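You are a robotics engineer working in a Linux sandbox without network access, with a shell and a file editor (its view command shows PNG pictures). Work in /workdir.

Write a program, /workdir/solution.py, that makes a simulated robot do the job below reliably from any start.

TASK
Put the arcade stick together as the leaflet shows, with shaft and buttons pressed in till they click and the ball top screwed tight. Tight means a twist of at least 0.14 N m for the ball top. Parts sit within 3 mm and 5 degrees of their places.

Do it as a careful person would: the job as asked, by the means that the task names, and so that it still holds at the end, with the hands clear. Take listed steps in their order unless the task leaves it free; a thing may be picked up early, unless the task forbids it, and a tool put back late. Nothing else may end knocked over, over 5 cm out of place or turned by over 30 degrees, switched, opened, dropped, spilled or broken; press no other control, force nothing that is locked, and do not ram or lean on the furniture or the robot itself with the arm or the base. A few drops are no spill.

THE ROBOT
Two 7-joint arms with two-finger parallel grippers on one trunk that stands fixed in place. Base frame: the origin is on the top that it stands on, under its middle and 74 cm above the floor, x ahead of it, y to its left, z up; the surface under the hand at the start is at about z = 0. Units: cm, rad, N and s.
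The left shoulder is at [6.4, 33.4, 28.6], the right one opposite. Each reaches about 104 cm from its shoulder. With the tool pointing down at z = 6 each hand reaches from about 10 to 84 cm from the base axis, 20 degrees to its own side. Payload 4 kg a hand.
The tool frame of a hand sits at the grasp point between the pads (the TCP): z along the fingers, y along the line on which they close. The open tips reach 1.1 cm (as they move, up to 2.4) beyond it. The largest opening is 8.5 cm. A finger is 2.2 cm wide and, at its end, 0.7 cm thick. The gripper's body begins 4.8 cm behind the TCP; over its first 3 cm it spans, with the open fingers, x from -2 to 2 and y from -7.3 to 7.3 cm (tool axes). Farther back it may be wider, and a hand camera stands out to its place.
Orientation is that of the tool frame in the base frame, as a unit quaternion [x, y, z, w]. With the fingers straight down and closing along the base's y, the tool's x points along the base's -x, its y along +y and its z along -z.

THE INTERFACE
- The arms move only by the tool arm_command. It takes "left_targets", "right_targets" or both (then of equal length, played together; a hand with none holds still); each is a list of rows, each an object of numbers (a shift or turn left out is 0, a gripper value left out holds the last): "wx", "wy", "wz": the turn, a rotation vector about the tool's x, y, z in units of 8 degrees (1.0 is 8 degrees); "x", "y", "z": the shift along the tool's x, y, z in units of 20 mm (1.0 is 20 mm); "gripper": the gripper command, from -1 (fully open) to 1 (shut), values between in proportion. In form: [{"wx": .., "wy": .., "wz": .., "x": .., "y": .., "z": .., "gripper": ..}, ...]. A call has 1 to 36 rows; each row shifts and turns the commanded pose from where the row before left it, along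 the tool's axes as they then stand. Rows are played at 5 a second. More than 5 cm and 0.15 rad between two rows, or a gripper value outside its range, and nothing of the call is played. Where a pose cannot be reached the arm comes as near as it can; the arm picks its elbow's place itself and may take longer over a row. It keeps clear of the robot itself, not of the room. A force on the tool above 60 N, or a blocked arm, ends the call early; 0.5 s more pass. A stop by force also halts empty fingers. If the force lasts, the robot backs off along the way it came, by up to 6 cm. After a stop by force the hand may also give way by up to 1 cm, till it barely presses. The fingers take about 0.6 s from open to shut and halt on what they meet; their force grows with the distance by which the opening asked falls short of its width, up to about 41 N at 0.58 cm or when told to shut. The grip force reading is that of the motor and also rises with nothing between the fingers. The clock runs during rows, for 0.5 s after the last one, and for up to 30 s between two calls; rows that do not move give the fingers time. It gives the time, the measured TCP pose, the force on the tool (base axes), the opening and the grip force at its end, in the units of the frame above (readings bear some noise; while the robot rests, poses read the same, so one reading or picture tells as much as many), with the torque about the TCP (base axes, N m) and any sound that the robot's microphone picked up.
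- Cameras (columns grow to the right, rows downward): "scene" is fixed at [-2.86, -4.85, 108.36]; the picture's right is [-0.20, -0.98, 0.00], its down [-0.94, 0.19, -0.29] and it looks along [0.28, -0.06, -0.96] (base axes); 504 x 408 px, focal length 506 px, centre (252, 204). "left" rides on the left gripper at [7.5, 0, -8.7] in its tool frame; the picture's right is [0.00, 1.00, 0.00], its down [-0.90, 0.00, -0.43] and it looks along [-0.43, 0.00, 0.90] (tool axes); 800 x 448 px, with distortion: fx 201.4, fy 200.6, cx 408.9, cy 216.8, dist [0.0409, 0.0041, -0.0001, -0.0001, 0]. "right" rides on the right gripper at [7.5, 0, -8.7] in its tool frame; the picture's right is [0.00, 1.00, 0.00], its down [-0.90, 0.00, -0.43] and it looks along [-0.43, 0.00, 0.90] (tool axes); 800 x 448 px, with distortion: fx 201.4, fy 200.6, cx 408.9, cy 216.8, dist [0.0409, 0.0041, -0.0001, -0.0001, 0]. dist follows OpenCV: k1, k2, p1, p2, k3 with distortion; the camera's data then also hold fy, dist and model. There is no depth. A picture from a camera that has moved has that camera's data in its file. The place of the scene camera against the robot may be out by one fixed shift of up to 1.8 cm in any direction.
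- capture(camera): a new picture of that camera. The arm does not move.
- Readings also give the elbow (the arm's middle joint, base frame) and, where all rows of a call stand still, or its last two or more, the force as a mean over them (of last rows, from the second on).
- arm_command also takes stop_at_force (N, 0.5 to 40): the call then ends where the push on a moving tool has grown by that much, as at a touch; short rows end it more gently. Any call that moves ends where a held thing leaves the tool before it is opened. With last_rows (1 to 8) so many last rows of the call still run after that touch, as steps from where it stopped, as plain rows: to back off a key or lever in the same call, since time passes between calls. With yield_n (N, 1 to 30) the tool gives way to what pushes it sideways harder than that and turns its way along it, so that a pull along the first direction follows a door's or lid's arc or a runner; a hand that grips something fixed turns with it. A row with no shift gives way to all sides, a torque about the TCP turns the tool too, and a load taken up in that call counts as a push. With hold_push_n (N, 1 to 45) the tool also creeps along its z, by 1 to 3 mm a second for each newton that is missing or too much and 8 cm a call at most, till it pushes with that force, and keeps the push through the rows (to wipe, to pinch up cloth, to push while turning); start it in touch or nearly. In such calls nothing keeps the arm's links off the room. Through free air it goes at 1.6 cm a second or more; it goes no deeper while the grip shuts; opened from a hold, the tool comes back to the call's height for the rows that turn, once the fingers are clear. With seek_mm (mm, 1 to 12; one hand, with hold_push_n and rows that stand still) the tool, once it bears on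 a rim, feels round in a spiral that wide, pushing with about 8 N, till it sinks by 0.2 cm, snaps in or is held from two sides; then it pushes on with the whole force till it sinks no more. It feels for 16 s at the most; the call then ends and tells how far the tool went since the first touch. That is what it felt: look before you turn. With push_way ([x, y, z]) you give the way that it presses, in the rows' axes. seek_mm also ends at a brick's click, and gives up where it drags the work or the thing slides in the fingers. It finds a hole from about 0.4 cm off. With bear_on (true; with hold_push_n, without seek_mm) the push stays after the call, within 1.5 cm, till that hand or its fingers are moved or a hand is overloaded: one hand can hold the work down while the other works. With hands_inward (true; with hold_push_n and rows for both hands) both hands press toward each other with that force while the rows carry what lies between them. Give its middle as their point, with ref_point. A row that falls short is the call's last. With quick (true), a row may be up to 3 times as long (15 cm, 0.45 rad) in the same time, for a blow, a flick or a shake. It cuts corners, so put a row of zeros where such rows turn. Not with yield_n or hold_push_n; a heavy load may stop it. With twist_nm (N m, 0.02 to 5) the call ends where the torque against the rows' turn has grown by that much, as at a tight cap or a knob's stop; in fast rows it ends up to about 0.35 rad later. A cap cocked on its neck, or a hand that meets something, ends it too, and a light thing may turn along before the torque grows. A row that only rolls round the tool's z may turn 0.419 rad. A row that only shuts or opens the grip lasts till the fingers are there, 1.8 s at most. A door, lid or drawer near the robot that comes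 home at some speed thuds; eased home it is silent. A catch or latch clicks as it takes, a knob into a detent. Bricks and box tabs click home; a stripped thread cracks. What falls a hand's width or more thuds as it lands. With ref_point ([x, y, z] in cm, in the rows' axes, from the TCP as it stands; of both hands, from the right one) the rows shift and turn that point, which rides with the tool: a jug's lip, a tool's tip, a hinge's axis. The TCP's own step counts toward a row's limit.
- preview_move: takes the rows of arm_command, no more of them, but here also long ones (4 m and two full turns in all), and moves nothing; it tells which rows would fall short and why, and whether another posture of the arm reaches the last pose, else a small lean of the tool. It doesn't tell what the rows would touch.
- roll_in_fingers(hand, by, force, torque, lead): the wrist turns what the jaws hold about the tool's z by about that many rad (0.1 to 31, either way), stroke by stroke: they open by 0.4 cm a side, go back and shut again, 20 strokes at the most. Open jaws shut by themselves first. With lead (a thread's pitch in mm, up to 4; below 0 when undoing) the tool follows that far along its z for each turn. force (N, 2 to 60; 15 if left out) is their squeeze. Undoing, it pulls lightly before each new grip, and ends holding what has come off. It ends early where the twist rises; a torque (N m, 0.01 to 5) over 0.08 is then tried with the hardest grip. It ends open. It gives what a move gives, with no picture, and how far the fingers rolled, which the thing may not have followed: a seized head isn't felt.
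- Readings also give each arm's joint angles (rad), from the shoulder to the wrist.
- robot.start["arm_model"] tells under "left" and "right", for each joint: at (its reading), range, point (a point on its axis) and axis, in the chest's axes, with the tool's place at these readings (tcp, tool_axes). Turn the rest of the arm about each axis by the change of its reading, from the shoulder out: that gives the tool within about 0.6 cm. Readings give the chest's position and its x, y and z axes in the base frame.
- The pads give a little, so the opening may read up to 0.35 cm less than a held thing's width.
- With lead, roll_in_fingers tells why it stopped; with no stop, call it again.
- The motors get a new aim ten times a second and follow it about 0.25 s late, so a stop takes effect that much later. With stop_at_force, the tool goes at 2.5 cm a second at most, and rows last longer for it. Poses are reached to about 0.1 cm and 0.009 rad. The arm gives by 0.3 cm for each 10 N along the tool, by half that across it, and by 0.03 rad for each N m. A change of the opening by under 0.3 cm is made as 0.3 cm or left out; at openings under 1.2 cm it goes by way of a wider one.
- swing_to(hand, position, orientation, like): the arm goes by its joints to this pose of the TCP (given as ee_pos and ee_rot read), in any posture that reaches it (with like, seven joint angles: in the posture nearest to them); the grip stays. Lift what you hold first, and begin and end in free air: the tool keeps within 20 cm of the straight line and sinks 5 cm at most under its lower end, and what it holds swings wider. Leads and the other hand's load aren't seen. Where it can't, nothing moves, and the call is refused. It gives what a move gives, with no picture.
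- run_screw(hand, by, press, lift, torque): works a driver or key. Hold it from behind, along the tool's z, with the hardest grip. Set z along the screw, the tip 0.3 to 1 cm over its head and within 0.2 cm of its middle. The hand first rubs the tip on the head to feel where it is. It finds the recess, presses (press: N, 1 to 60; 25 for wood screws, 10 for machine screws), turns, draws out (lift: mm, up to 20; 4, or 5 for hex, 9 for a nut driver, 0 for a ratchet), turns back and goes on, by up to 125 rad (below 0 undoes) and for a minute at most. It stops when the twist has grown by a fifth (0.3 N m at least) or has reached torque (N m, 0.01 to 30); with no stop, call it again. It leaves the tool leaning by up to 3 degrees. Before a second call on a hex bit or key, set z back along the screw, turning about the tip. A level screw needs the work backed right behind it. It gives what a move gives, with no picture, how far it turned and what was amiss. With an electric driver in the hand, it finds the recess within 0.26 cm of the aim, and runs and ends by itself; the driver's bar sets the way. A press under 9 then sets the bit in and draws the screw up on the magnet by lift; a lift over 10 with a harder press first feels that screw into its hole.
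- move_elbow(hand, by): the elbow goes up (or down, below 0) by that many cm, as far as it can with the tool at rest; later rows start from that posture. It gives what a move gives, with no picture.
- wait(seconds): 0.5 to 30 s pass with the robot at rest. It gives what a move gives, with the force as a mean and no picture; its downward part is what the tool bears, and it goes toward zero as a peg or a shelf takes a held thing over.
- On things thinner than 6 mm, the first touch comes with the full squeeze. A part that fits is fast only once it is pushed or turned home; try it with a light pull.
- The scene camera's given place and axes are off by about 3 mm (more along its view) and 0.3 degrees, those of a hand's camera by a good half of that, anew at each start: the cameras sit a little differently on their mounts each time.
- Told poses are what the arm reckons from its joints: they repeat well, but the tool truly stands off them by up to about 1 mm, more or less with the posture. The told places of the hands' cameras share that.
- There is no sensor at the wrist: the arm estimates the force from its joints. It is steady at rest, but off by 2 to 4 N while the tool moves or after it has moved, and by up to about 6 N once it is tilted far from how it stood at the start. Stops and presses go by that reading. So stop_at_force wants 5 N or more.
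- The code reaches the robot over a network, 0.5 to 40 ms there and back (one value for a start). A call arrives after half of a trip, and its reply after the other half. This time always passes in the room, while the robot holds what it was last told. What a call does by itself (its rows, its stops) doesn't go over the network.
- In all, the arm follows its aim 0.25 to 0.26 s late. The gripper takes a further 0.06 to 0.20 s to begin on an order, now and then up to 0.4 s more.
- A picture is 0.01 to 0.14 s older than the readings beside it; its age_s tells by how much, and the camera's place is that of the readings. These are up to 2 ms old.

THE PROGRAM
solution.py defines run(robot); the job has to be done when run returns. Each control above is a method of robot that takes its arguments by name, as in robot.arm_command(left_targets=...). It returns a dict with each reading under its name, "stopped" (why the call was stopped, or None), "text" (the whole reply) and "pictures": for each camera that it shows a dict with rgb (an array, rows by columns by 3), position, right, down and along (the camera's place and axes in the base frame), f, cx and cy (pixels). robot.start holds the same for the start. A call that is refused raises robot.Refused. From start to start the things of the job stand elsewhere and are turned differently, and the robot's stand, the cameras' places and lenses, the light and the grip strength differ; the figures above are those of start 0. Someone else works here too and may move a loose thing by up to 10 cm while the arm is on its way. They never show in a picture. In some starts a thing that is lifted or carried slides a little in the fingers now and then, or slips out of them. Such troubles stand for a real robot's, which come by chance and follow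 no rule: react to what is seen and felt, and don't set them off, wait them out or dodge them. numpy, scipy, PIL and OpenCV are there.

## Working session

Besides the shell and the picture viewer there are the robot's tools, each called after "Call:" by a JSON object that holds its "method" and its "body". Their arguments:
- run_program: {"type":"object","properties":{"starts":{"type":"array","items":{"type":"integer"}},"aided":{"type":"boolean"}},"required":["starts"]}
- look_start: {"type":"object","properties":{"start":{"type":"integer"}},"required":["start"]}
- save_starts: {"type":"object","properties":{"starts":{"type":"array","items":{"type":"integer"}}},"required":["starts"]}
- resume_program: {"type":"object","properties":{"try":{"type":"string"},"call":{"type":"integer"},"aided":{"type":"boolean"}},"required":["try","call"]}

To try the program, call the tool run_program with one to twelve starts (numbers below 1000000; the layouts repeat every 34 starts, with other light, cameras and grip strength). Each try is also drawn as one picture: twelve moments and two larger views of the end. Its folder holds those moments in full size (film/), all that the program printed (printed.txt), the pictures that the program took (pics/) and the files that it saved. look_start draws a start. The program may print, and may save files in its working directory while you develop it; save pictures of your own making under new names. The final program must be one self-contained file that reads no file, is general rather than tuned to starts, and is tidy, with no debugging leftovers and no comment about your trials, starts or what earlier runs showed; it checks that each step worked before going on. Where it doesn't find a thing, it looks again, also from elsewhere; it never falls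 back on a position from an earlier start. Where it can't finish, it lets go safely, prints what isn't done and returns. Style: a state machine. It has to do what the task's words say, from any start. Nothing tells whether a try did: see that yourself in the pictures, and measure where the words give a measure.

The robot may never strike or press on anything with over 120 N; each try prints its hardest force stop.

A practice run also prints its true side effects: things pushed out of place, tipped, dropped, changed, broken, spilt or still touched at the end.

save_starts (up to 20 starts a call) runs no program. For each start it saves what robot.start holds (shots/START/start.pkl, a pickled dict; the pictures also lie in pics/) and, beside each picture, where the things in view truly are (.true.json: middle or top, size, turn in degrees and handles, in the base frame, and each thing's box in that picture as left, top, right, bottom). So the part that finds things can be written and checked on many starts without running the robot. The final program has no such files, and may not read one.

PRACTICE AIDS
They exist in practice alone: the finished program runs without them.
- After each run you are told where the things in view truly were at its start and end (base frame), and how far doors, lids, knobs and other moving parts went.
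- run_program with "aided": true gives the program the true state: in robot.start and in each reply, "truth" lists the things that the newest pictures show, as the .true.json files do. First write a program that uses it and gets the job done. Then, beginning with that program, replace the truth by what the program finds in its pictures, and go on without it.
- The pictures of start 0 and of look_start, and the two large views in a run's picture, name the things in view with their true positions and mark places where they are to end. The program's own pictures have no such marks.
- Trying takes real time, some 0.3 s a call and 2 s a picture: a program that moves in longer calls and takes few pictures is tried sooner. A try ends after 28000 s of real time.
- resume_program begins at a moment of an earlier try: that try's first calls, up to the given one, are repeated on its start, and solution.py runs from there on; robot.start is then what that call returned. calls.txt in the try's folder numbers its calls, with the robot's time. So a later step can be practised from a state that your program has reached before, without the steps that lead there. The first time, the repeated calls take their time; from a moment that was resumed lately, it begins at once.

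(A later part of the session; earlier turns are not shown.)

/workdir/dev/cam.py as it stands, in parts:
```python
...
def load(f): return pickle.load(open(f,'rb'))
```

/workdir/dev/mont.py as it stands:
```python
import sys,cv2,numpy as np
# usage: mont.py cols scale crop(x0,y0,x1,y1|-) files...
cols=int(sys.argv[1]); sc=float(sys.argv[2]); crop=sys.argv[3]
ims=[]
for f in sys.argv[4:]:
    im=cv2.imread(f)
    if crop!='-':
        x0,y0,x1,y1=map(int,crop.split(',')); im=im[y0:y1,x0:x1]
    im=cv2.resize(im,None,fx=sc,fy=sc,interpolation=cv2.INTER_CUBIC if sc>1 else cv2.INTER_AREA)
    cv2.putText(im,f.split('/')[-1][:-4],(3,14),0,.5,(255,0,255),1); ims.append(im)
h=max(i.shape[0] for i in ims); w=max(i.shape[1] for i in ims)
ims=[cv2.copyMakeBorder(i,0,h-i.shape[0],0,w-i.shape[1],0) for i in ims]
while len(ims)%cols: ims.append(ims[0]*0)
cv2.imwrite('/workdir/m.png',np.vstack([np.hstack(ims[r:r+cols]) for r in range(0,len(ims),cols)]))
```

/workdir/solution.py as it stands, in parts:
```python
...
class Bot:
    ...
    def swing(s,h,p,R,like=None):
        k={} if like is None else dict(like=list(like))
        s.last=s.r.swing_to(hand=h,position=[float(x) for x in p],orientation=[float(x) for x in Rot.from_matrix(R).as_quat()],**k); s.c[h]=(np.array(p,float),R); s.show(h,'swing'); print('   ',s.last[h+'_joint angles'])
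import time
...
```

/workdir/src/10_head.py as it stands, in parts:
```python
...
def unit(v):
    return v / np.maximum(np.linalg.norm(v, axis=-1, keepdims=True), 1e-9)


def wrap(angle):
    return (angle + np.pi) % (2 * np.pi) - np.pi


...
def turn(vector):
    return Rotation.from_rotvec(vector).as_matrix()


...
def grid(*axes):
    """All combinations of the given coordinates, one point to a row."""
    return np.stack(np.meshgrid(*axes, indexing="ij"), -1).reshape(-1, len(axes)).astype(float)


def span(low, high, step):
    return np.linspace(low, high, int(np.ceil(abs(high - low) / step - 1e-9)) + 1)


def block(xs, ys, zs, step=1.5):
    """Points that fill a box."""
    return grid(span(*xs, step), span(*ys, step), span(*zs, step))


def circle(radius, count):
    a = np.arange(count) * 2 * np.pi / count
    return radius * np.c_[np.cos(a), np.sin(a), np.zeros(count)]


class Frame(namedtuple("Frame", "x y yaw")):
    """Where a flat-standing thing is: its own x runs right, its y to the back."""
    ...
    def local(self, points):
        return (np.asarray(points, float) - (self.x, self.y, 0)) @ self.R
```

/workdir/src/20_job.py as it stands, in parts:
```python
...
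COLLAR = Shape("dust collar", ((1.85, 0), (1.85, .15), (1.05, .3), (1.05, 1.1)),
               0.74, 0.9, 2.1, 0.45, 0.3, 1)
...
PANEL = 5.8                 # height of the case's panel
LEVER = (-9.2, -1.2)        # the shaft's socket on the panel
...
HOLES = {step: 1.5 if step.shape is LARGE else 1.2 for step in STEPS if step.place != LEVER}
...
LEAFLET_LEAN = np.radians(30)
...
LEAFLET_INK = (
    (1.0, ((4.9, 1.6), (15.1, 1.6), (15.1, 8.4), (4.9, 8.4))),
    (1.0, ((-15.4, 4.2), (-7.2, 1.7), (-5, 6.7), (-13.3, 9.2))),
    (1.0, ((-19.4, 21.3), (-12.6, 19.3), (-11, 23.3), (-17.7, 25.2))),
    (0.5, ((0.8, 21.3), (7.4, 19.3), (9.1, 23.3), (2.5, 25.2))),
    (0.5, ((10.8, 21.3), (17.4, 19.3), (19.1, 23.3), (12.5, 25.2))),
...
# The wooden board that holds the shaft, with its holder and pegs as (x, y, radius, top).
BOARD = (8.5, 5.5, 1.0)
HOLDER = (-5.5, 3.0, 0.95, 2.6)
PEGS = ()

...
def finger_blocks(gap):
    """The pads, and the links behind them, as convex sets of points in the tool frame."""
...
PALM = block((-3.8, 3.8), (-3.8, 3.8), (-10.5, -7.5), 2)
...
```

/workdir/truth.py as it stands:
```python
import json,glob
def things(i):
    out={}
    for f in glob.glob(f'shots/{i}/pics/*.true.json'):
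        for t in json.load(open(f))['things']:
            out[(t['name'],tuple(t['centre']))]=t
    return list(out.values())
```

View /workdir/m.png

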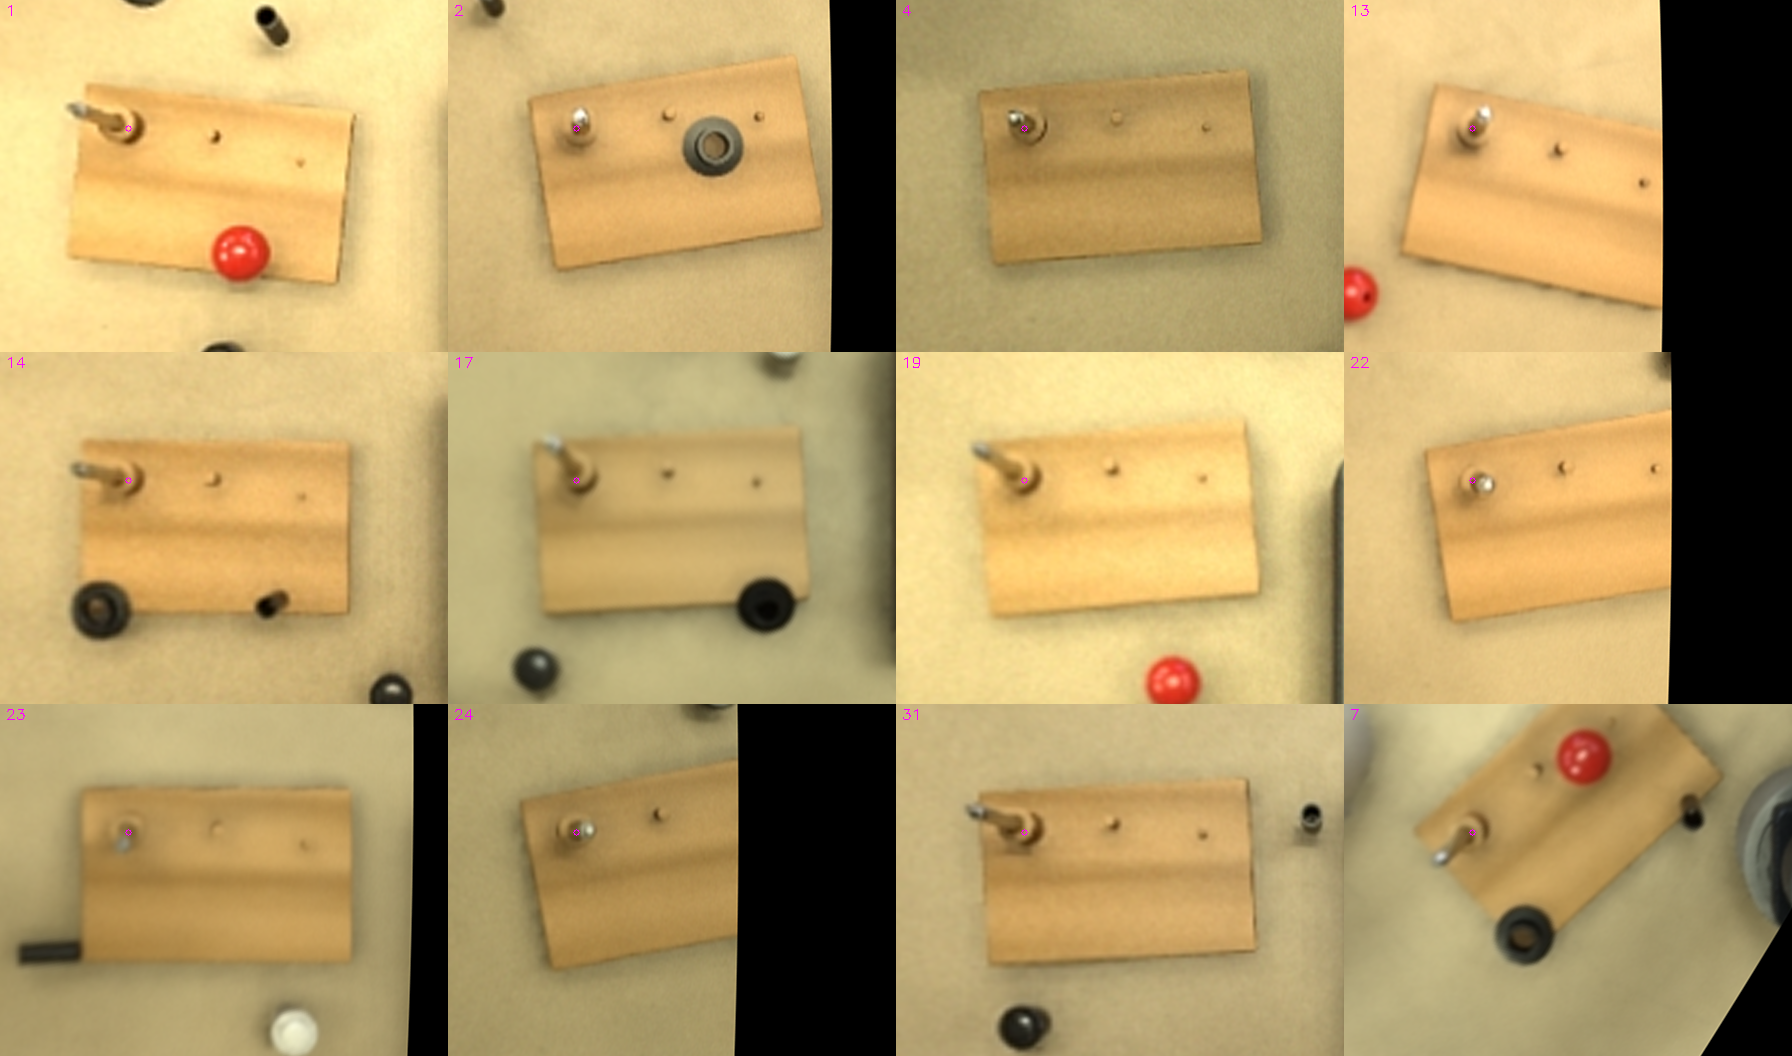

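```bash
cd /workdir; python - <<'E'
import re
s=open('src/20_job.py').read()
s=s.replace('''BOARD = (8.5, 5.5, 1.0)
HOLDER = (-5.5, 3.0, 0.95, 2.6)
PEGS = ()''','''BOARD = (8.4, 5.45, 1.0)
HOLDER = (-5.6, 2.75, 0.95, 2.6)
PEGS = ((0.0, 2.75, 0.4, 2.1), (5.6, 2.0, 0.3, 1.7))''')
open('src/20_job.py','w').write(s)
E
cat > src/30_view.py <<'E'
# ------------------------------------------------------------------ pictures


class View:
    """One picture of a hand camera, and where that camera was."""

    def __init__(self, picture, tool, gap, mount, blinds=()):
        self.image = cv2.GaussianBlur(np.asarray(picture["rgb"], np.float32), (0, 0), 0.7)
        self.level = cv2.GaussianBlur(self.image.mean(2), (0, 0), 4) + 25
        self.focal = np.array([picture["f"], picture.get("fy", picture["f"])])
        self.centre = np.array([picture["cx"], picture["cy"]])
        self.dist = np.array(picture.get("dist", np.zeros(5)), float)
        self.told = Pose(np.array(picture["position"], float),
                         np.array([picture[k] for k in ("right", "down", "along")], float).T)
        self.tool = tool
        self.remount(mount)
        pads, links = finger_blocks(gap)
        hand = [points @ tool.R.T + tool.p for points in pads + links + [PALM]]
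        self.clear = ~self.mask(hand + list(blinds), 2)
        self.clear[[0, 1, -2, -1]] = self.clear[:, [0, 1, -2, -1]] = False

    def remount(self, mount):
        """Correct the told place of the camera by a small shift and turn."""
        self.eye = self.told.p + self.told.R @ mount[:3]
        self.axes = self.told.R @ turn(mount[3:])

    def project(self, points):
        q = (points - self.eye) @ self.axes
        xy = q[..., :2] / np.maximum(q[..., 2:], 1e-3)
        r2 = np.minimum((xy * xy).sum(-1, keepdims=True), 9)
        return xy * (1 + r2 * (self.dist[0] + r2 * self.dist[1])) * self.focal + self.centre

    def ray(self, pixel):
        bent = xy = (np.asarray(pixel, float) - self.centre) / self.focal
        for _ in range(12):
            r2 = (xy * xy).sum(-1, keepdims=True)
            xy = bent / (1 + r2 * (self.dist[0] + r2 * self.dist[1]))
        return unit(xy @ self.axes[:, :2].T + self.axes[:, 2])

    def on_level(self, pixel, z):
        ray = self.ray(pixel)
        return self.eye + ray * (z - self.eye[2]) / np.minimum(ray[..., 2:], -1e-3)

    def scale(self, points):
        """Pixels to the cm at these points."""
        return self.focal[0] / np.maximum((points - self.eye) @ self.axes[:, 2], 1e-3)

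    @staticmethod
    def sample(layer, pixels):
        """Values of a picture at pixels given as rows x columns x 2; 0 outside it."""
        where = np.clip(pixels, -1e4, 1e4).astype(np.float32)
        return cv2.remap(layer, where[..., 0], where[..., 1], cv2.INTER_LINEAR)

    def shows(self, pixels, clear=None):
        clear = self.clear if clear is None else clear
        i = np.clip(np.rint(pixels), 0, np.array(clear.shape[::-1]) - 1).astype(int)
        return clear[i[..., 1], i[..., 0]]

    def mask(self, solids, grow):
        """The pixels that convex solids cover."""
        covered = np.zeros(self.image.shape[:2], np.uint8)
        for points in solids:
            q = (points - self.eye) @ self.axes
            ahead = points[q[:, 2] > 0.2 * np.linalg.norm(q, axis=1)]
            if len(ahead) > 2:
                cv2.fillConvexPoly(covered, cv2.convexHull(self.project(ahead).astype(np.int32)), 1)
        return cv2.dilate(covered, np.ones((2 * grow + 1, 2 * grow + 1), np.uint8)) > 0

    def normals(self, points, tangents):
        """Pixels of points on an edge, and the edge's normals in the picture."""
        pixels = self.project(points)
        along = unit(self.project(points + 0.01 * tangents) - pixels)
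        return pixels, along[..., ::-1] * (1, -1)

    def edges(self, pixels, normals, reach, brightening=False):
        """Seek the nearest clear edge along each normal: its offset, and whether there is one."""
        t = np.arange(-reach - 1.5, reach + 1.6, 0.5)
        where = pixels[:, None] + t[:, None] * normals[:, None]
        values = self.sample(self.image, where)
        if brightening:
            dark = values.min(2)
            slope = dark[:, 2:] - dark[:, :-2]
        else:
            slope = np.sqrt(((values[:, 2:] - values[:, :-2]) ** 2).mean(2))
        slope /= self.sample(self.level, pixels[:, None]) + 1e-3
        before, here, after = slope[:, :-2], slope[:, 1:-1], slope[:, 2:]
        t = t[2:-2]
        peak = (here >= before) & (here > after) & (here > 0.022) & self.shows(where[:, 2:-2])
        best = np.argmax(peak * np.sqrt(np.abs(here)) * np.exp(-0.5 * (t / reach) ** 2), 1)
        row = np.arange(len(pixels))
        a, b, c = before[row, best], here[row, best], after[row, best]
        offset = t[best] + 0.25 * np.clip((a - c) / np.minimum(a - 2 * b + c, -1e-6), -1, 1)
        return offset, peak[row, best] & self.shows(pixels)


E
cat > src/40_fixed.py <<'E'
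# -------------------------------------------- finding case, leaflet and board

PLAN_ORIGIN = np.array([-25.0, -80.0])      # corner of the top-down maps
PLAN_SIZE = np.array([115.0, 160.0])


def plan_points(per_cm, z):
    """Base-frame points of a top-down map whose columns run along x and rows along y."""
    xs, ys = (PLAN_ORIGIN[k] + np.arange(PLAN_SIZE[k] * per_cm) / per_cm for k in (0, 1))
    return np.dstack(np.meshgrid(xs, ys) + (np.full((len(ys), len(xs)), z),))


def best_match(plan, pattern, radius, per_cm, yaws):
    """Where a pattern, given as a function of its own x and y, fits a top-down map best."""
    steps = np.arange(-radius * per_cm, radius * per_cm + 1) / per_cm
    x, y = np.meshgrid(steps, steps)
    best = (-np.inf, None)
    for yaw in yaws:
        c, s = np.cos(yaw), np.sin(yaw)
        fit = cv2.filter2D(plan, -1, pattern(c * x + s * y, c * y - s * x).astype(np.float32),
                           borderType=cv2.BORDER_CONSTANT)
        _, top, _, at = cv2.minMaxLoc(fit)
        if top > best[0]:
            best = (top, Frame(*(PLAN_ORIGIN + np.array(at) / per_cm), yaw))
    return best


def contrast(inner, outer):
    return inner / inner.sum() - outer / outer.sum()


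def panel_pattern(x, y):
    marks = (np.abs(y - 5.6) < 0.5) & (np.abs(x + 5.5) < 8.3)
    for step, radius in HOLES.items():
        marks |= np.hypot(x - step.place[0], y - step.place[1]) < radius
    return contrast((np.abs(x) < 14.2) & (np.abs(y) < 9.2) & ~marks, marks)


def panel_edges(fitted):
    """Points on the panel's sharp edges; each has the bright side to the right of its tangent."""
    rings = [(step.place, radius) for step, radius in HOLES.items() if step not in fitted]
    if not any(step.shape is COLLAR for step in fitted):
        rings.append((LEVER, 1.2))
    spokes = circle(1, 24)
    points = [np.array([*place, PANEL]) + radius * spokes for place, radius in rings]
    bright = [spokes] * len(rings)
    along, across, stripe = span(-14, 14, 0.7), span(-9, 9, 0.7), span(-13.4, 2.2, 0.7)
    for xs, ys, side in ((along, [9.62], (0, -1)), (along, [-9.62], (0, 1)),
                         ([14.62], across, (-1, 0)), ([-14.62], across, (1, 0)),
                         (stripe, [6.0], (0, 1)), (stripe, [5.2], (0, -1))):
        points.append(grid(xs, ys, [PANEL]))
        bright.append(np.tile((*side, 0), (len(points[-1]), 1)))
    return np.concatenate(points), np.cross(np.concatenate(bright), UP)


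def fit_case(views, case, fitted, reaches, mount=None, blinds=()):
    """Lay the panel's edges onto the pictures. With a mount, refine that camera's mount too.

    Gives the case, the mount and the share of the edges in view that were met.
    """
    points, tangents = panel_edges(fitted)
    clears = [view.clear & ~view.mask(blinds, 2) for view in views]
    x = np.r_[case, [] if mount is None else mount]
    spread = np.r_[0.2, 0.2, 0.2, 0.004, 0.004, 0.004]

    def errors(x):
        out = []
        for view, (chosen, pixels, normals) in zip(views, seen):
            if mount is not None:
                view.remount(x[3:])
            out.append(((view.project(Frame(*x[:3]).world(points[chosen])) - pixels) * normals).sum(1))
        return np.concatenate(out)

    def cost(x):
        prior = (x[:3] - case) / (1, 1, 0.1)
        return np.r_[errors(x) / 0.4, prior, [] if mount is None else x[3:] / spread]

    for reach in reaches:
        seen, expected, frame = [], 0, Frame(*x[:3])
        for view, clear in zip(views, clears):
            world = frame.world(points)
            pixels, normals = view.normals(world, tangents @ frame.R.T)
            steep = unit(view.eye - world)[:, 2] > 0.35
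            inside = np.flatnonzero(view.shows(pixels, clear) & steep)
            if len(inside):
                pixels, normals = pixels[inside], normals[inside]
                offset, found = view.edges(pixels, normals, reach, brightening=True)
                seen.append((inside[found], (pixels + offset[:, None] * normals)[found], normals[found]))
            else:
                seen.append((inside, pixels[:0], normals[:0]))
            expected += len(inside)
        if sum(len(s[0]) for s in seen) < 25:
            return case, mount, 0.0
        x = least_squares(cost, x, loss="cauchy", x_scale="jac", max_nfev=12).x
    met = np.count_nonzero(np.abs(errors(x)) < 1.0) / expected
    return Frame(*x[:3]), None if mount is None else x[3:], met


def find_case(views, fitted):
    """Seek the panel's pattern in each picture, and keep the find that all of them bear out."""
    points = plan_points(2, PANEL)
    best = (0.55, None)
    for view in views:
        pixels = view.project(points)
        shown = view.shows(pixels).astype(np.float32)
        plan = np.log(view.sample(view.image, pixels).min(2) + 25)
        around = cv2.blur(plan * shown, (25, 25)) / (cv2.blur(shown, (25, 25)) + 1e-3)
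        plan = np.clip(plan - around, -0.5, 0.25) * shown
        _, case = best_match(plan, panel_pattern, 18, 2, np.radians(np.arange(0, 360, 5)))
        case, _, met = fit_case(views, case, fitted, (4, 3, 2))
        if met > best[0]:
            best = (met, case)
        if met > 0.75:
            break
    return best[1]


def leaflet_face(u, w):
    return np.c_[u, w * np.sin(LEAFLET_LEAN), w * np.cos(LEAFLET_LEAN)]


def find_leaflet(views, case):
    """Seek the leaflet's drawings behind the case. Its frame is at the foot of its face."""
    spots = grid(span(-20, 20, 1.6), span(1, 26, 1.4))
    ink = np.zeros(len(spots))
    for darkness, corners in LEAFLET_INK:
        shape = np.array(corners, np.float32)
        ink[[cv2.pointPolygonTest(shape, tuple(s), False) > 0 for s in spots]] = darkness
    face = leaflet_face(*spots.T)
    layers = [np.log(cv2.GaussianBlur(view.image[..., 0], (0, 0), 2) + 25) for view in views]

    def agreement(frames):
        world = np.array([frame.world(face) for frame in frames])
        both = inks = greys = count = 0
        for view, layer in zip(views, layers):
            pixels = view.project(world)
            shown = view.shows(pixels)
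            n = shown.sum(1, keepdims=True) + 1e-6
            a, b = shown * ink, shown * -view.sample(layer, pixels)
            a, b = (shown * (v - v.sum(1, keepdims=True) / n) for v in (a, b))
            both, inks, greys = both + (a * b).sum(1), inks + (a * a).sum(1), greys + (b * b).sum(1)
            count = count + n[:, 0]
        return both / np.sqrt(inks * greys + 1e-6) * np.minimum(count / 300, 1)

    frames = [Frame(*case.world((u, v, 0))[:2], case.yaw + a)
              for u, v, a in grid(span(-20, 20, 2), span(10, 30, 1.7), span(-0.3, 0.3, 0.15))]
    for step in (1.0, 0.5, 0.25, 0.1):
        best = frames[np.argmax(agreement(frames))]
        frames = [Frame(*(best + step * d * (1, 1, 0.06))) for d in grid(*[range(-2, 3)] * 3)]
    return best if agreement([best])[0] > 0.6 else None


def board_pattern(x, y):
    inside = (np.abs(x) < BOARD[0]) & (np.abs(y) < BOARD[1])
    return contrast(inside, (np.abs(x) < BOARD[0] + 2) & (np.abs(y) < BOARD[1] + 2) & ~inside)


def find_board(views, clears):
    """Seek the board, a patch redder than the table. Which way round it lies is left open."""
    points = plan_points(3, BOARD[2])
    total, count = np.zeros(points.shape[:2], np.float32), np.zeros(points.shape[:2], np.float32)
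    for view, clear in zip(views, clears):
        pixels = view.project(points)
        tint = np.log(view.sample(view.image, pixels) + 8) @ (1, -0.5, -0.5)
        shown = view.shows(pixels, clear) & (unit(view.eye - points)[..., 2] > 0.6)
        if shown.any():
            tint -= np.median(tint[shown])
            total += shown * np.clip(tint, 0, 0.2) * (tint < 0.7)
            count += shown
    plan = total / np.maximum(count, 1)
    _, board = best_match(plan, board_pattern, 13, 3, np.radians(np.arange(0, 180, 10)))
    score, board = best_match(plan, board_pattern, 13, 3, board.yaw + np.radians(np.arange(-6, 7, 1.5)))
    return board if score > 0.1 else None


E
cat > build.py <<'E'
import glob,sys
def source(): return ''.join(open(f).read() for f in sorted(glob.glob('/workdir/src/*.py'))).rstrip()+'\n'
if __name__=='__main__':
    s=source(); open('/workdir/dev/prog.py','w').write(s)
    if len(sys.argv)>1:
        extra=''.join('\n\n'+open(f'/workdir/dev/{n}.py').read() for n in sys.argv[1:] if n!='final')
        open('/workdir/solution.py','w').write(s+extra)
E
cat > dev/off.py <<'E'
import sys,pickle,glob,time,numpy as np,cv2
sys.path[:0]=['/workdir','/workdir/dev']
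import build; open('/workdir/dev/prog.py','w').write(build.source())
import prog as P
from prog import *
from truth import things
np.set_printoptions(precision=2,suppress=True,linewidth=170)
def pose_of(st,h): return Pose(np.array(st[h+'_ee_pos'],float),Rotation.from_quat(st[h+'_ee_rot']).as_matrix())
def oldview(f,h=None):
    d=pickle.load(open(f,'rb')); st=d['state']
    if h is None: h='left' if f.split('/')[-1][0] in 'Ll' else 'right'
    v=View(d,pose_of(st,h),st[h+'_finger_gap'],np.zeros(6)); v.truth=d.get('truth'); v.rgb=d['rgb']; return v
SURV=(1,2,4,7,13,14,17,19,22,23,24,31)
def survey(r): return [oldview(f'/workdir/runs/014_start{r}/{n}.pkl') for n in 'R1 L1 R3 L3 R0 L0 R2 L2'.split()]
def sheet(ims,cols,f='/workdir/m.png'):
    ims=[i for i in ims if i is not None]
    while len(ims)%cols: ims.append(ims[0]*0)
    cv2.imwrite(f,np.vstack([np.hstack(ims[r:r+cols]) for r in range(0,len(ims),cols)]))
E
cat > dev/t1.py <<'E'
from off import *
for r in SURV:
    V=survey(r); T={t['name']:t for t in things(r)}
    t0=time.time(); c=find_case(V,()); t1=time.time(); met=fit_case(V,c,(),(2,))[2]
    l=find_leaflet(V[:4],c); t2=time.time()
    sol=[c.world(block((-15,15),(-10,10),(0,5.8),3)),l.world(np.r_[leaflet_face(*grid(span(-21,21,3),span(0,30.5,3)).T),block((-21,21),(0,19.5),(0,0),3)])]
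    b=find_board(V,[v.clear&~v.mask(sol,3) for v in V]); t3=time.time()
    tc=T['arcade stick case']; tl=T['leaflet']; fl=Frame(*tl['centre'][:2],np.radians(tl['yaw']))
    sh=np.array(T['lever shaft']['centre'])
    print(r,'case',np.array(c[:2])-tc['centre'][:2],round(np.degrees(wrap(c.yaw))-tc['yaw'],1),round(met,2),'leaf',fl.local((l.x,l.y,0))[:2]+(0,9.87),round(np.degrees(wrap(l.yaw-fl.yaw)),1),'board',b and b.local(sh)[:2],np.diff([t0,t1,t2,t3]))
E
python dev/t1.py
```

```text
1 case [0.07 0.29] -0.1 0.76 leaf [-0.17 -0.2 ] -0.9 board [ 5.58 -3.08] [0.3  0.43 0.31]Traceback (most recent call last):
  File "/workdir/dev/t1.py", line 4, in <module>
    t0=time.time(); c=find_case(V,()); t1=time.time(); met=fit_case(V,c,(),(2,))[2]
                                                           ~~~~~~~~^^^^^^^^^^^^^
  File "/workdir/dev/prog.py", line 380, in fit_case
    seen, expected, frame = [], 0, Frame(*x[:3])
                                   ~~~~~^^^^^^^^
TypeError: Frame.__new__() missing 2 required positional arguments: 'y' and 'yaw'
```

```bash
cd /workdir; cat > dev/t2.py <<'E'
from off import *
points = plan_points(2, PANEL)
for r in SURV:
    V=survey(r); T={t['name']:t for t in things(r)}; tc=T['arcade stick case']; out=[]
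    for view in V[:6]:
        pixels = view.project(points)
        shown = view.shows(pixels).astype(np.float32)
        plan = np.log(view.sample(view.image, pixels).min(2) + 25)
        around = cv2.blur(plan * shown, (25, 25)) / (cv2.blur(shown, (25, 25)) + 1e-3)
        plan = np.clip(plan - around, -0.5, 0.25) * shown
        s, case = best_match(plan, panel_pattern, 18, 2, np.radians(np.arange(0, 360, 5)))
        case, _, met = fit_case([view], case, (), (4, 3, 2))
        e=np.linalg.norm(np.array(case[:2])-tc['centre'][:2])
        out.append('%.2f %.2f %s'%(s,met,'%.2f'%e if e<2 else ' -- '))
    print(r,' | '.join(out))
E
python dev/t2.py
```

```text
1 0.49 1.00 0.33 | 0.26 0.13  --  | 0.45 0.93 0.30 | 0.24 0.23  --  | 0.23 0.12  --  | 0.28 0.19  -- Traceback (most recent call last):
  File "/workdir/dev/t2.py", line 4, in <module>
    V=survey(r); T={t['name']:t for t in things(r)}; tc=T['arcade stick case']; out=[]
                                                        ~^^^^^^^^^^^^^^^^^^^^^
KeyError: 'arcade stick case'
```

```bash
cd /workdir; python - <<'E'
s=open('dev/off.py').read()
s=s.replace("from truth import things","""import truth as _t
def things(r):
    out={(t['name'],tuple(t['centre'])):t for t in _t.things(r)}
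    for f in glob.glob(f'/workdir/runs/014_start{r}/*.pkl'):
        for t in pickle.load(open(f,'rb'))['truth']:
            if not any(k[0]==t['name'] and np.linalg.norm(np.subtract(k[1],t['centre']))<1 for k in out): out[(t['name'],tuple(t['centre']))]=t
    return list(out.values())""")
open('dev/off.py','w').write(s)
E
cd /workdir; python - <<'E'
import sys; sys.path.insert(0,'dev')
from off import *
print([(t['name'],t['centre']) for t in things(2)])
E
python dev/mont.py 2 1 - runs/014_start2/{L1,R1,L3,R3}.png
```

```text
[('shaft sleeve', [44.5, 40.3, 1.9]), ('dust collar', [35.6, 26.6, 1.6]), ('large arcade button', [31.7, -21.9, 1.4]), ('large arcade button', [12.3, 6.9, 1.4]), ('large arcade button', [42.3, -19.0, 1.4]), ('large arcade button', [13.8, -37.0, 1.4]), ('large arcade button', [27.5, -42.2, 1.4]), ('large arcade button', [42.0, -3.8, 1.4]), ('large arcade button', [34.3, -42.4, 1.4]), ('large arcade button', [25.2, -26.8, 1.4]), ('small arcade button', [58.9, 29.5, 1.4]), ('small arcade button', [4.4, 13.6, 1.4]), ('lever shaft', [36.6, 34.8, 4.5]), ('ball top', [10.7, 15.4, 1.7]), ('leaflet', [56.9, 2.1, 13.3]), ('peg board', [34.6, 28.9, 1.3]), ('arcade stick case', [28.5, 1.4, 2.9])]
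```

View /workdir/m.png

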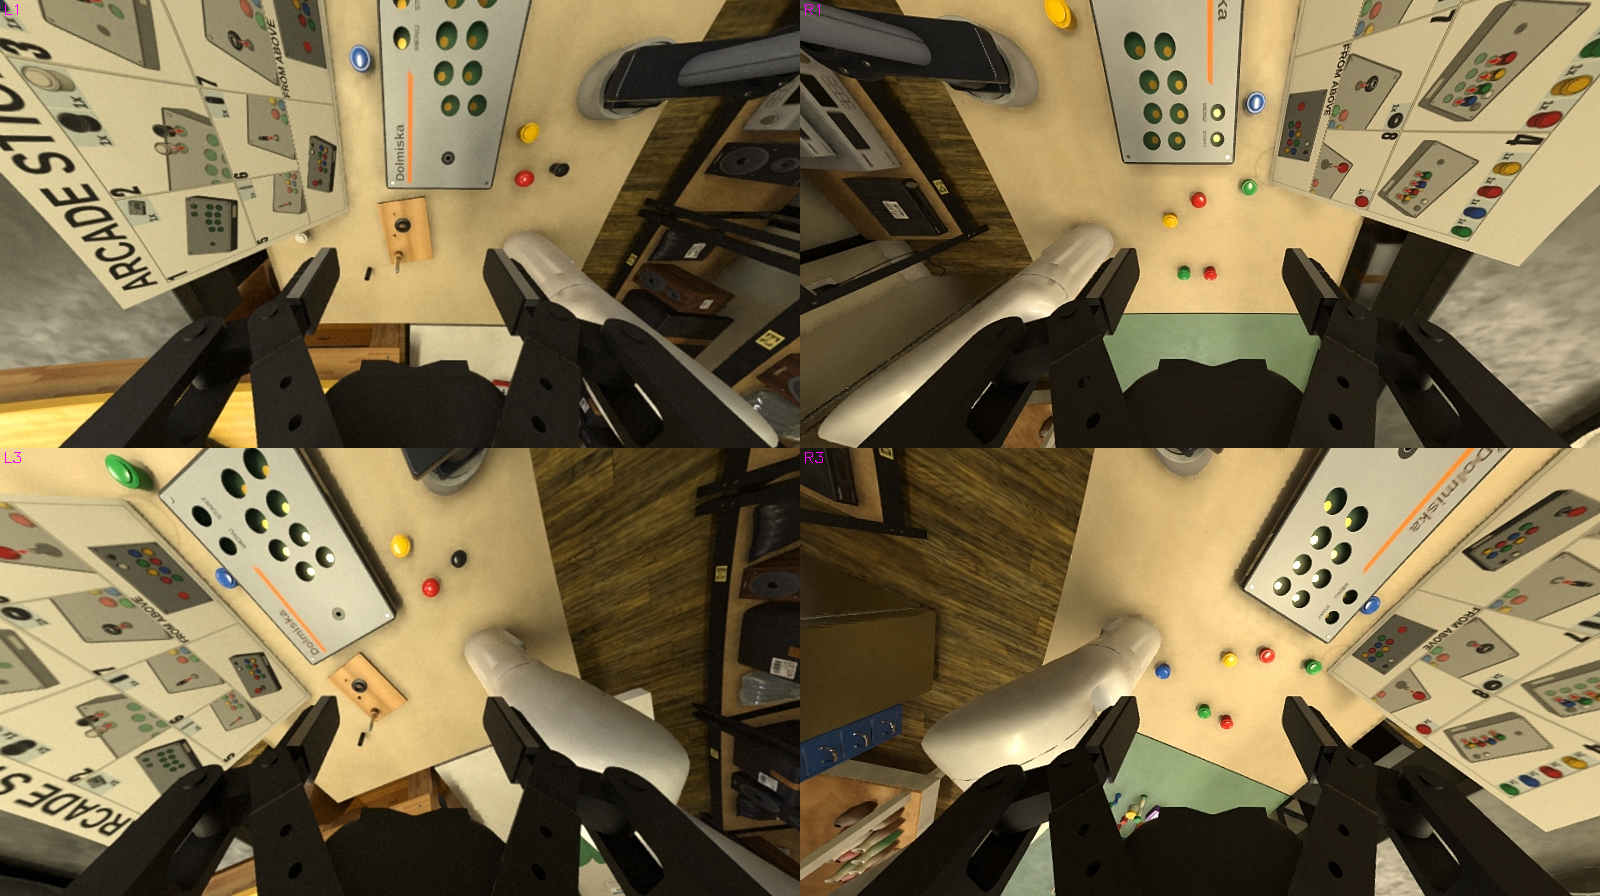

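```bash
cd /workdir; python dev/t2.py
```

```text
1 0.49 1.00 0.33 | 0.26 0.13  --  | 0.45 0.93 0.30 | 0.24 0.23  --  | 0.23 0.12  --  | 0.28 0.19  -- 
2 0.49 1.00 0.15 | 0.43 1.00 0.35 | 0.47 0.94 0.18 | 0.50 0.94 0.40 | 0.20 0.15  --  | 0.26 0.14  -- 
4 0.50 1.00 0.20 | 0.46 1.00 0.31 | 0.48 0.96 0.11 | 0.54 0.97 0.33 | 0.23 0.09  --  | 0.25 0.21  -- 
7 0.51 1.00 0.06 | 0.23 0.13  --  | 0.46 0.96 0.11 | 0.42 0.69 0.47 | 0.25 0.19  --  | 0.21 0.11  -- 
13 0.47 0.99 0.14 | 0.27 0.12  --  | 0.49 0.95 0.16 | 0.46 0.94 0.31 | 0.21 0.20  --  | 0.25 0.16  -- 
14 0.54 0.99 0.12 | 0.22 0.22  --  | 0.47 0.95 0.23 | 0.23 0.94 0.30 | 0.23 0.10  --  | 0.28 0.16  -- 
17 0.53 1.00 0.05 | 0.23 0.13  --  | 0.39 0.97 0.10 | 0.24 0.11  --  | 0.23 0.15  --  | 0.23 0.11  -- 
19 0.50 0.99 0.15 | 0.23 0.16  --  | 0.45 0.94 0.34 | 0.25 0.21  --  | 0.22 0.13  --  | 0.28 0.16  -- 
22 0.54 1.00 0.14 | 0.30 1.00 0.31 | 0.40 0.98 0.17 | 0.34 0.93 0.37 | 0.23 0.14  --  | 0.27 0.17  -- 
23 0.51 0.99 0.19 | 0.29 0.88 0.18 | 0.50 0.92 0.26 | 0.48 0.85 0.09 | 0.22 0.21  --  | 0.24 0.13  -- 
24 0.54 1.00 0.12 | 0.21 0.15  --  | 0.45 0.96 0.19 | 0.32 0.91 0.11 | 0.23 0.13  --  | 0.21 0.16  -- 
31 0.49 0.99 0.29 | 0.25 0.15  --  | 0.44 0.87 0.25 | 0.26 1.00 0.06 | 0.23 0.17  --  | 0.27 0.15  -- 
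```

```bash
cd /workdir; python - <<'E'
s=open('src/40_fixed.py').read()
a=s.index('def find_case'); b=s.index('def leaflet_face')
s=s[:a]+'''def find_case(views, fitted):
    """Seek the panel's pattern of holes in each picture till its edges bear a find out."""
    points = plan_points(2, PANEL)
    finds = []
    for view in views:
        pixels = view.project(points)
        shown = view.shows(pixels).astype(np.float32)
        plan = np.log(view.sample(view.image, pixels).min(2) + 25)
        around = cv2.blur(plan * shown, (25, 25)) / (cv2.blur(shown, (25, 25)) + 1e-3)
        plan = np.clip(plan - around, -0.5, 0.25) * shown
        finds.append((*best_match(plan, panel_pattern, 18, 2, np.radians(np.arange(0, 360, 5))), view))
        if finds[-1][0] > 0.42:
            break
    for _, case, view in sorted(finds, key=lambda find: -find[0]):
        case, _, met = fit_case([view], case, fitted, (4, 3, 2))
        if met > 0.6:
            return case
    return None


'''+s[b:]
open('src/40_fixed.py','w').write(s)
E
python dev/t1.py
```

```text
1 case [0.01 0.33] -0.1 0.76 leaf [-0.2  -0.26] -0.9 board [ 5.58 -3.08] [0.28 0.47 0.34]
2 case [0.15 0.04] -0.0 0.53 leaf [ 0.51 -0.04] 0.3 board [ 5.73 -3.15] [0.29 0.34 0.33]
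4 case [-0.05  0.2 ] 0.0 0.69 leaf [ 0.3  -0.25] -0.8 board [ 5.96 -2.91] [0.28 0.34 0.32]
7 case [-0.    0.06] 0.0 0.77 leaf [-0.21 -0.26] 0.0 board [ 6.23 -2.71] [0.27 0.34 0.32]
13 case [-0.13  0.06] 0.0 0.88 leaf [ 0.28 -0.32] 0.0 board [ 5.67 -3.27] [0.27 0.34 0.34]
14 case [-0.06  0.11] -0.0 0.84 leaf [ 0.04 -0.38] -0.5 board [ 5.67 -2.97] [0.32 0.35 0.33]
17 case [-0.01 -0.05] -0.1 0.89 leaf [ 0.06 -0.22] 0.0 board [ 5.9  -2.37] [0.29 0.38 0.33]
19 case [-0.15 -0.03] -0.1 0.7 leaf [ 0.21 -0.19] -0.7 board [ 5.49 -3.27] [0.27 0.37 0.32]
22 case [-0.09  0.11] 0.1 0.76 leaf [ 0.37 -0.28] -0.8 board [ 5.93 -3.21] [0.28 0.35 0.36]
23 case [-0.03  0.19] 0.0 0.64 leaf [ 0.32 -0.14] 0.5 board [ 5.57 -2.83] [0.28 0.39 0.33]
24 case [-0.08  0.09] 0.0 0.91 leaf [ 0.16 -0.28] 0.0 board [ 5.43 -2.99] [0.29 0.39 0.34]
31 case [-0.14  0.25] -0.1 0.73 leaf [-0.08 -0.22] -0.1 board [ 5.67 -2.63] [0.29 0.38 0.36]
```

```bash
cd /workdir; cat > dev/t3.py <<'E'
from off import *
rows=[];ims=[]
def solids(c,l):
    return [c.world(block((-15,15),(-10,10),(0,5.8),3)),l.world(np.r_[leaflet_face(*grid(span(-21.3,21.3,3),span(0,30.8,3)).T),block((-21.3,21.3),(-.3,19.7),(0,0),3)]),MAST_FOOT,MAST_BRACKET,MAST_POLE]+[np.concatenate([circle(4.9,16)+(*b,z) for z in span(0,42,3)]) for b in ARM_BASES]
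for r in SURV:
    V=survey(r); T=things(r); c=find_case(V,()); l=find_leaflet(V[:4],c)
    for i,v in enumerate(V):
        clear=v.clear&~v.mask(solids(c,l),2)
        for t in T:
            if t['name'] in('leaflet','peg board','arcade stick case'): continue
            p=np.array(t['centre']); uv=v.project(p); s=v.scale(p)
            if unit(v.eye-p)[2]<.6 or not v.shows(v.project(p+circle(2.5,8)),clear).all(): continue
            rr={'shaft sleeve':.35,'lever shaft':.15,'dust collar':1.3}.get(t['name'],.9)
            q=p+(0,0,.5 if 'button' in t['name'] else 0)
            ins=np.median(v.sample(v.image,v.project(q+circle(rr,16))[None])[0],0); out=np.median(v.sample(v.image,v.project(p*(1,1,0)+circle(3.6,24))[None])[0],0)
            d=np.log(ins+8)-np.log(out+8); o=np.log(out+8)
            rows.append((t['name'],d[0]-d[1],d[1]-d[2],d.mean(),o[0]-o[1],o[1]-o[2],*ins))
    if r in(7,17):
        for v in V[:4]:
            im=v.rgb[:,:,::-1].copy(); m=~(v.clear&~v.mask(solids(c,l),2)); im[m]=im[m]//2+np.array([0,0,100],np.uint8); ims.append(im)
sheet(ims,2,'/workdir/m0.png')
im=np.full((800,1800,3),255,np.uint8)
for n,a,b,l,oa,ob,R,G,B in rows:
    col=(int(B),int(G),int(R)); 
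    mk={'shaft sleeve':1,'lever shaft':2,'dust collar':0}.get(n)
    for pt in((int(300+a*250),int(400-b*200)),(int(1500+l*150),int(400-b*200))):
        cv2.circle(im,pt,3,col,-1) if mk is None else cv2.drawMarker(im,pt,col,mk,7)
    cv2.circle(im,(int(300+oa*250),int(400-ob*200)),1,(255,0,255),-1)
for k in np.arange(-1,2.1,.5): cv2.line(im,(int(300+k*250),0),(int(300+k*250),800),(200,200,200)); cv2.putText(im,str(k),(int(300+k*250),12),0,.4,0)
for k in np.arange(-2,2.1,.5): cv2.line(im,(0,int(400-k*200)),(1800,int(400-k*200)),(200,200,200)); cv2.putText(im,str(k),(0,int(400-k*200)),0,.4,0); cv2.line(im,(int(1500+k*150),0),(int(1500+k*150),800),(200,200,200)); cv2.putText(im,str(k),(int(1500+k*150),12),0,.4,0)
cv2.imwrite('/workdir/m.png',im)
E
python dev/t3.py
```

```text
(no output)
```

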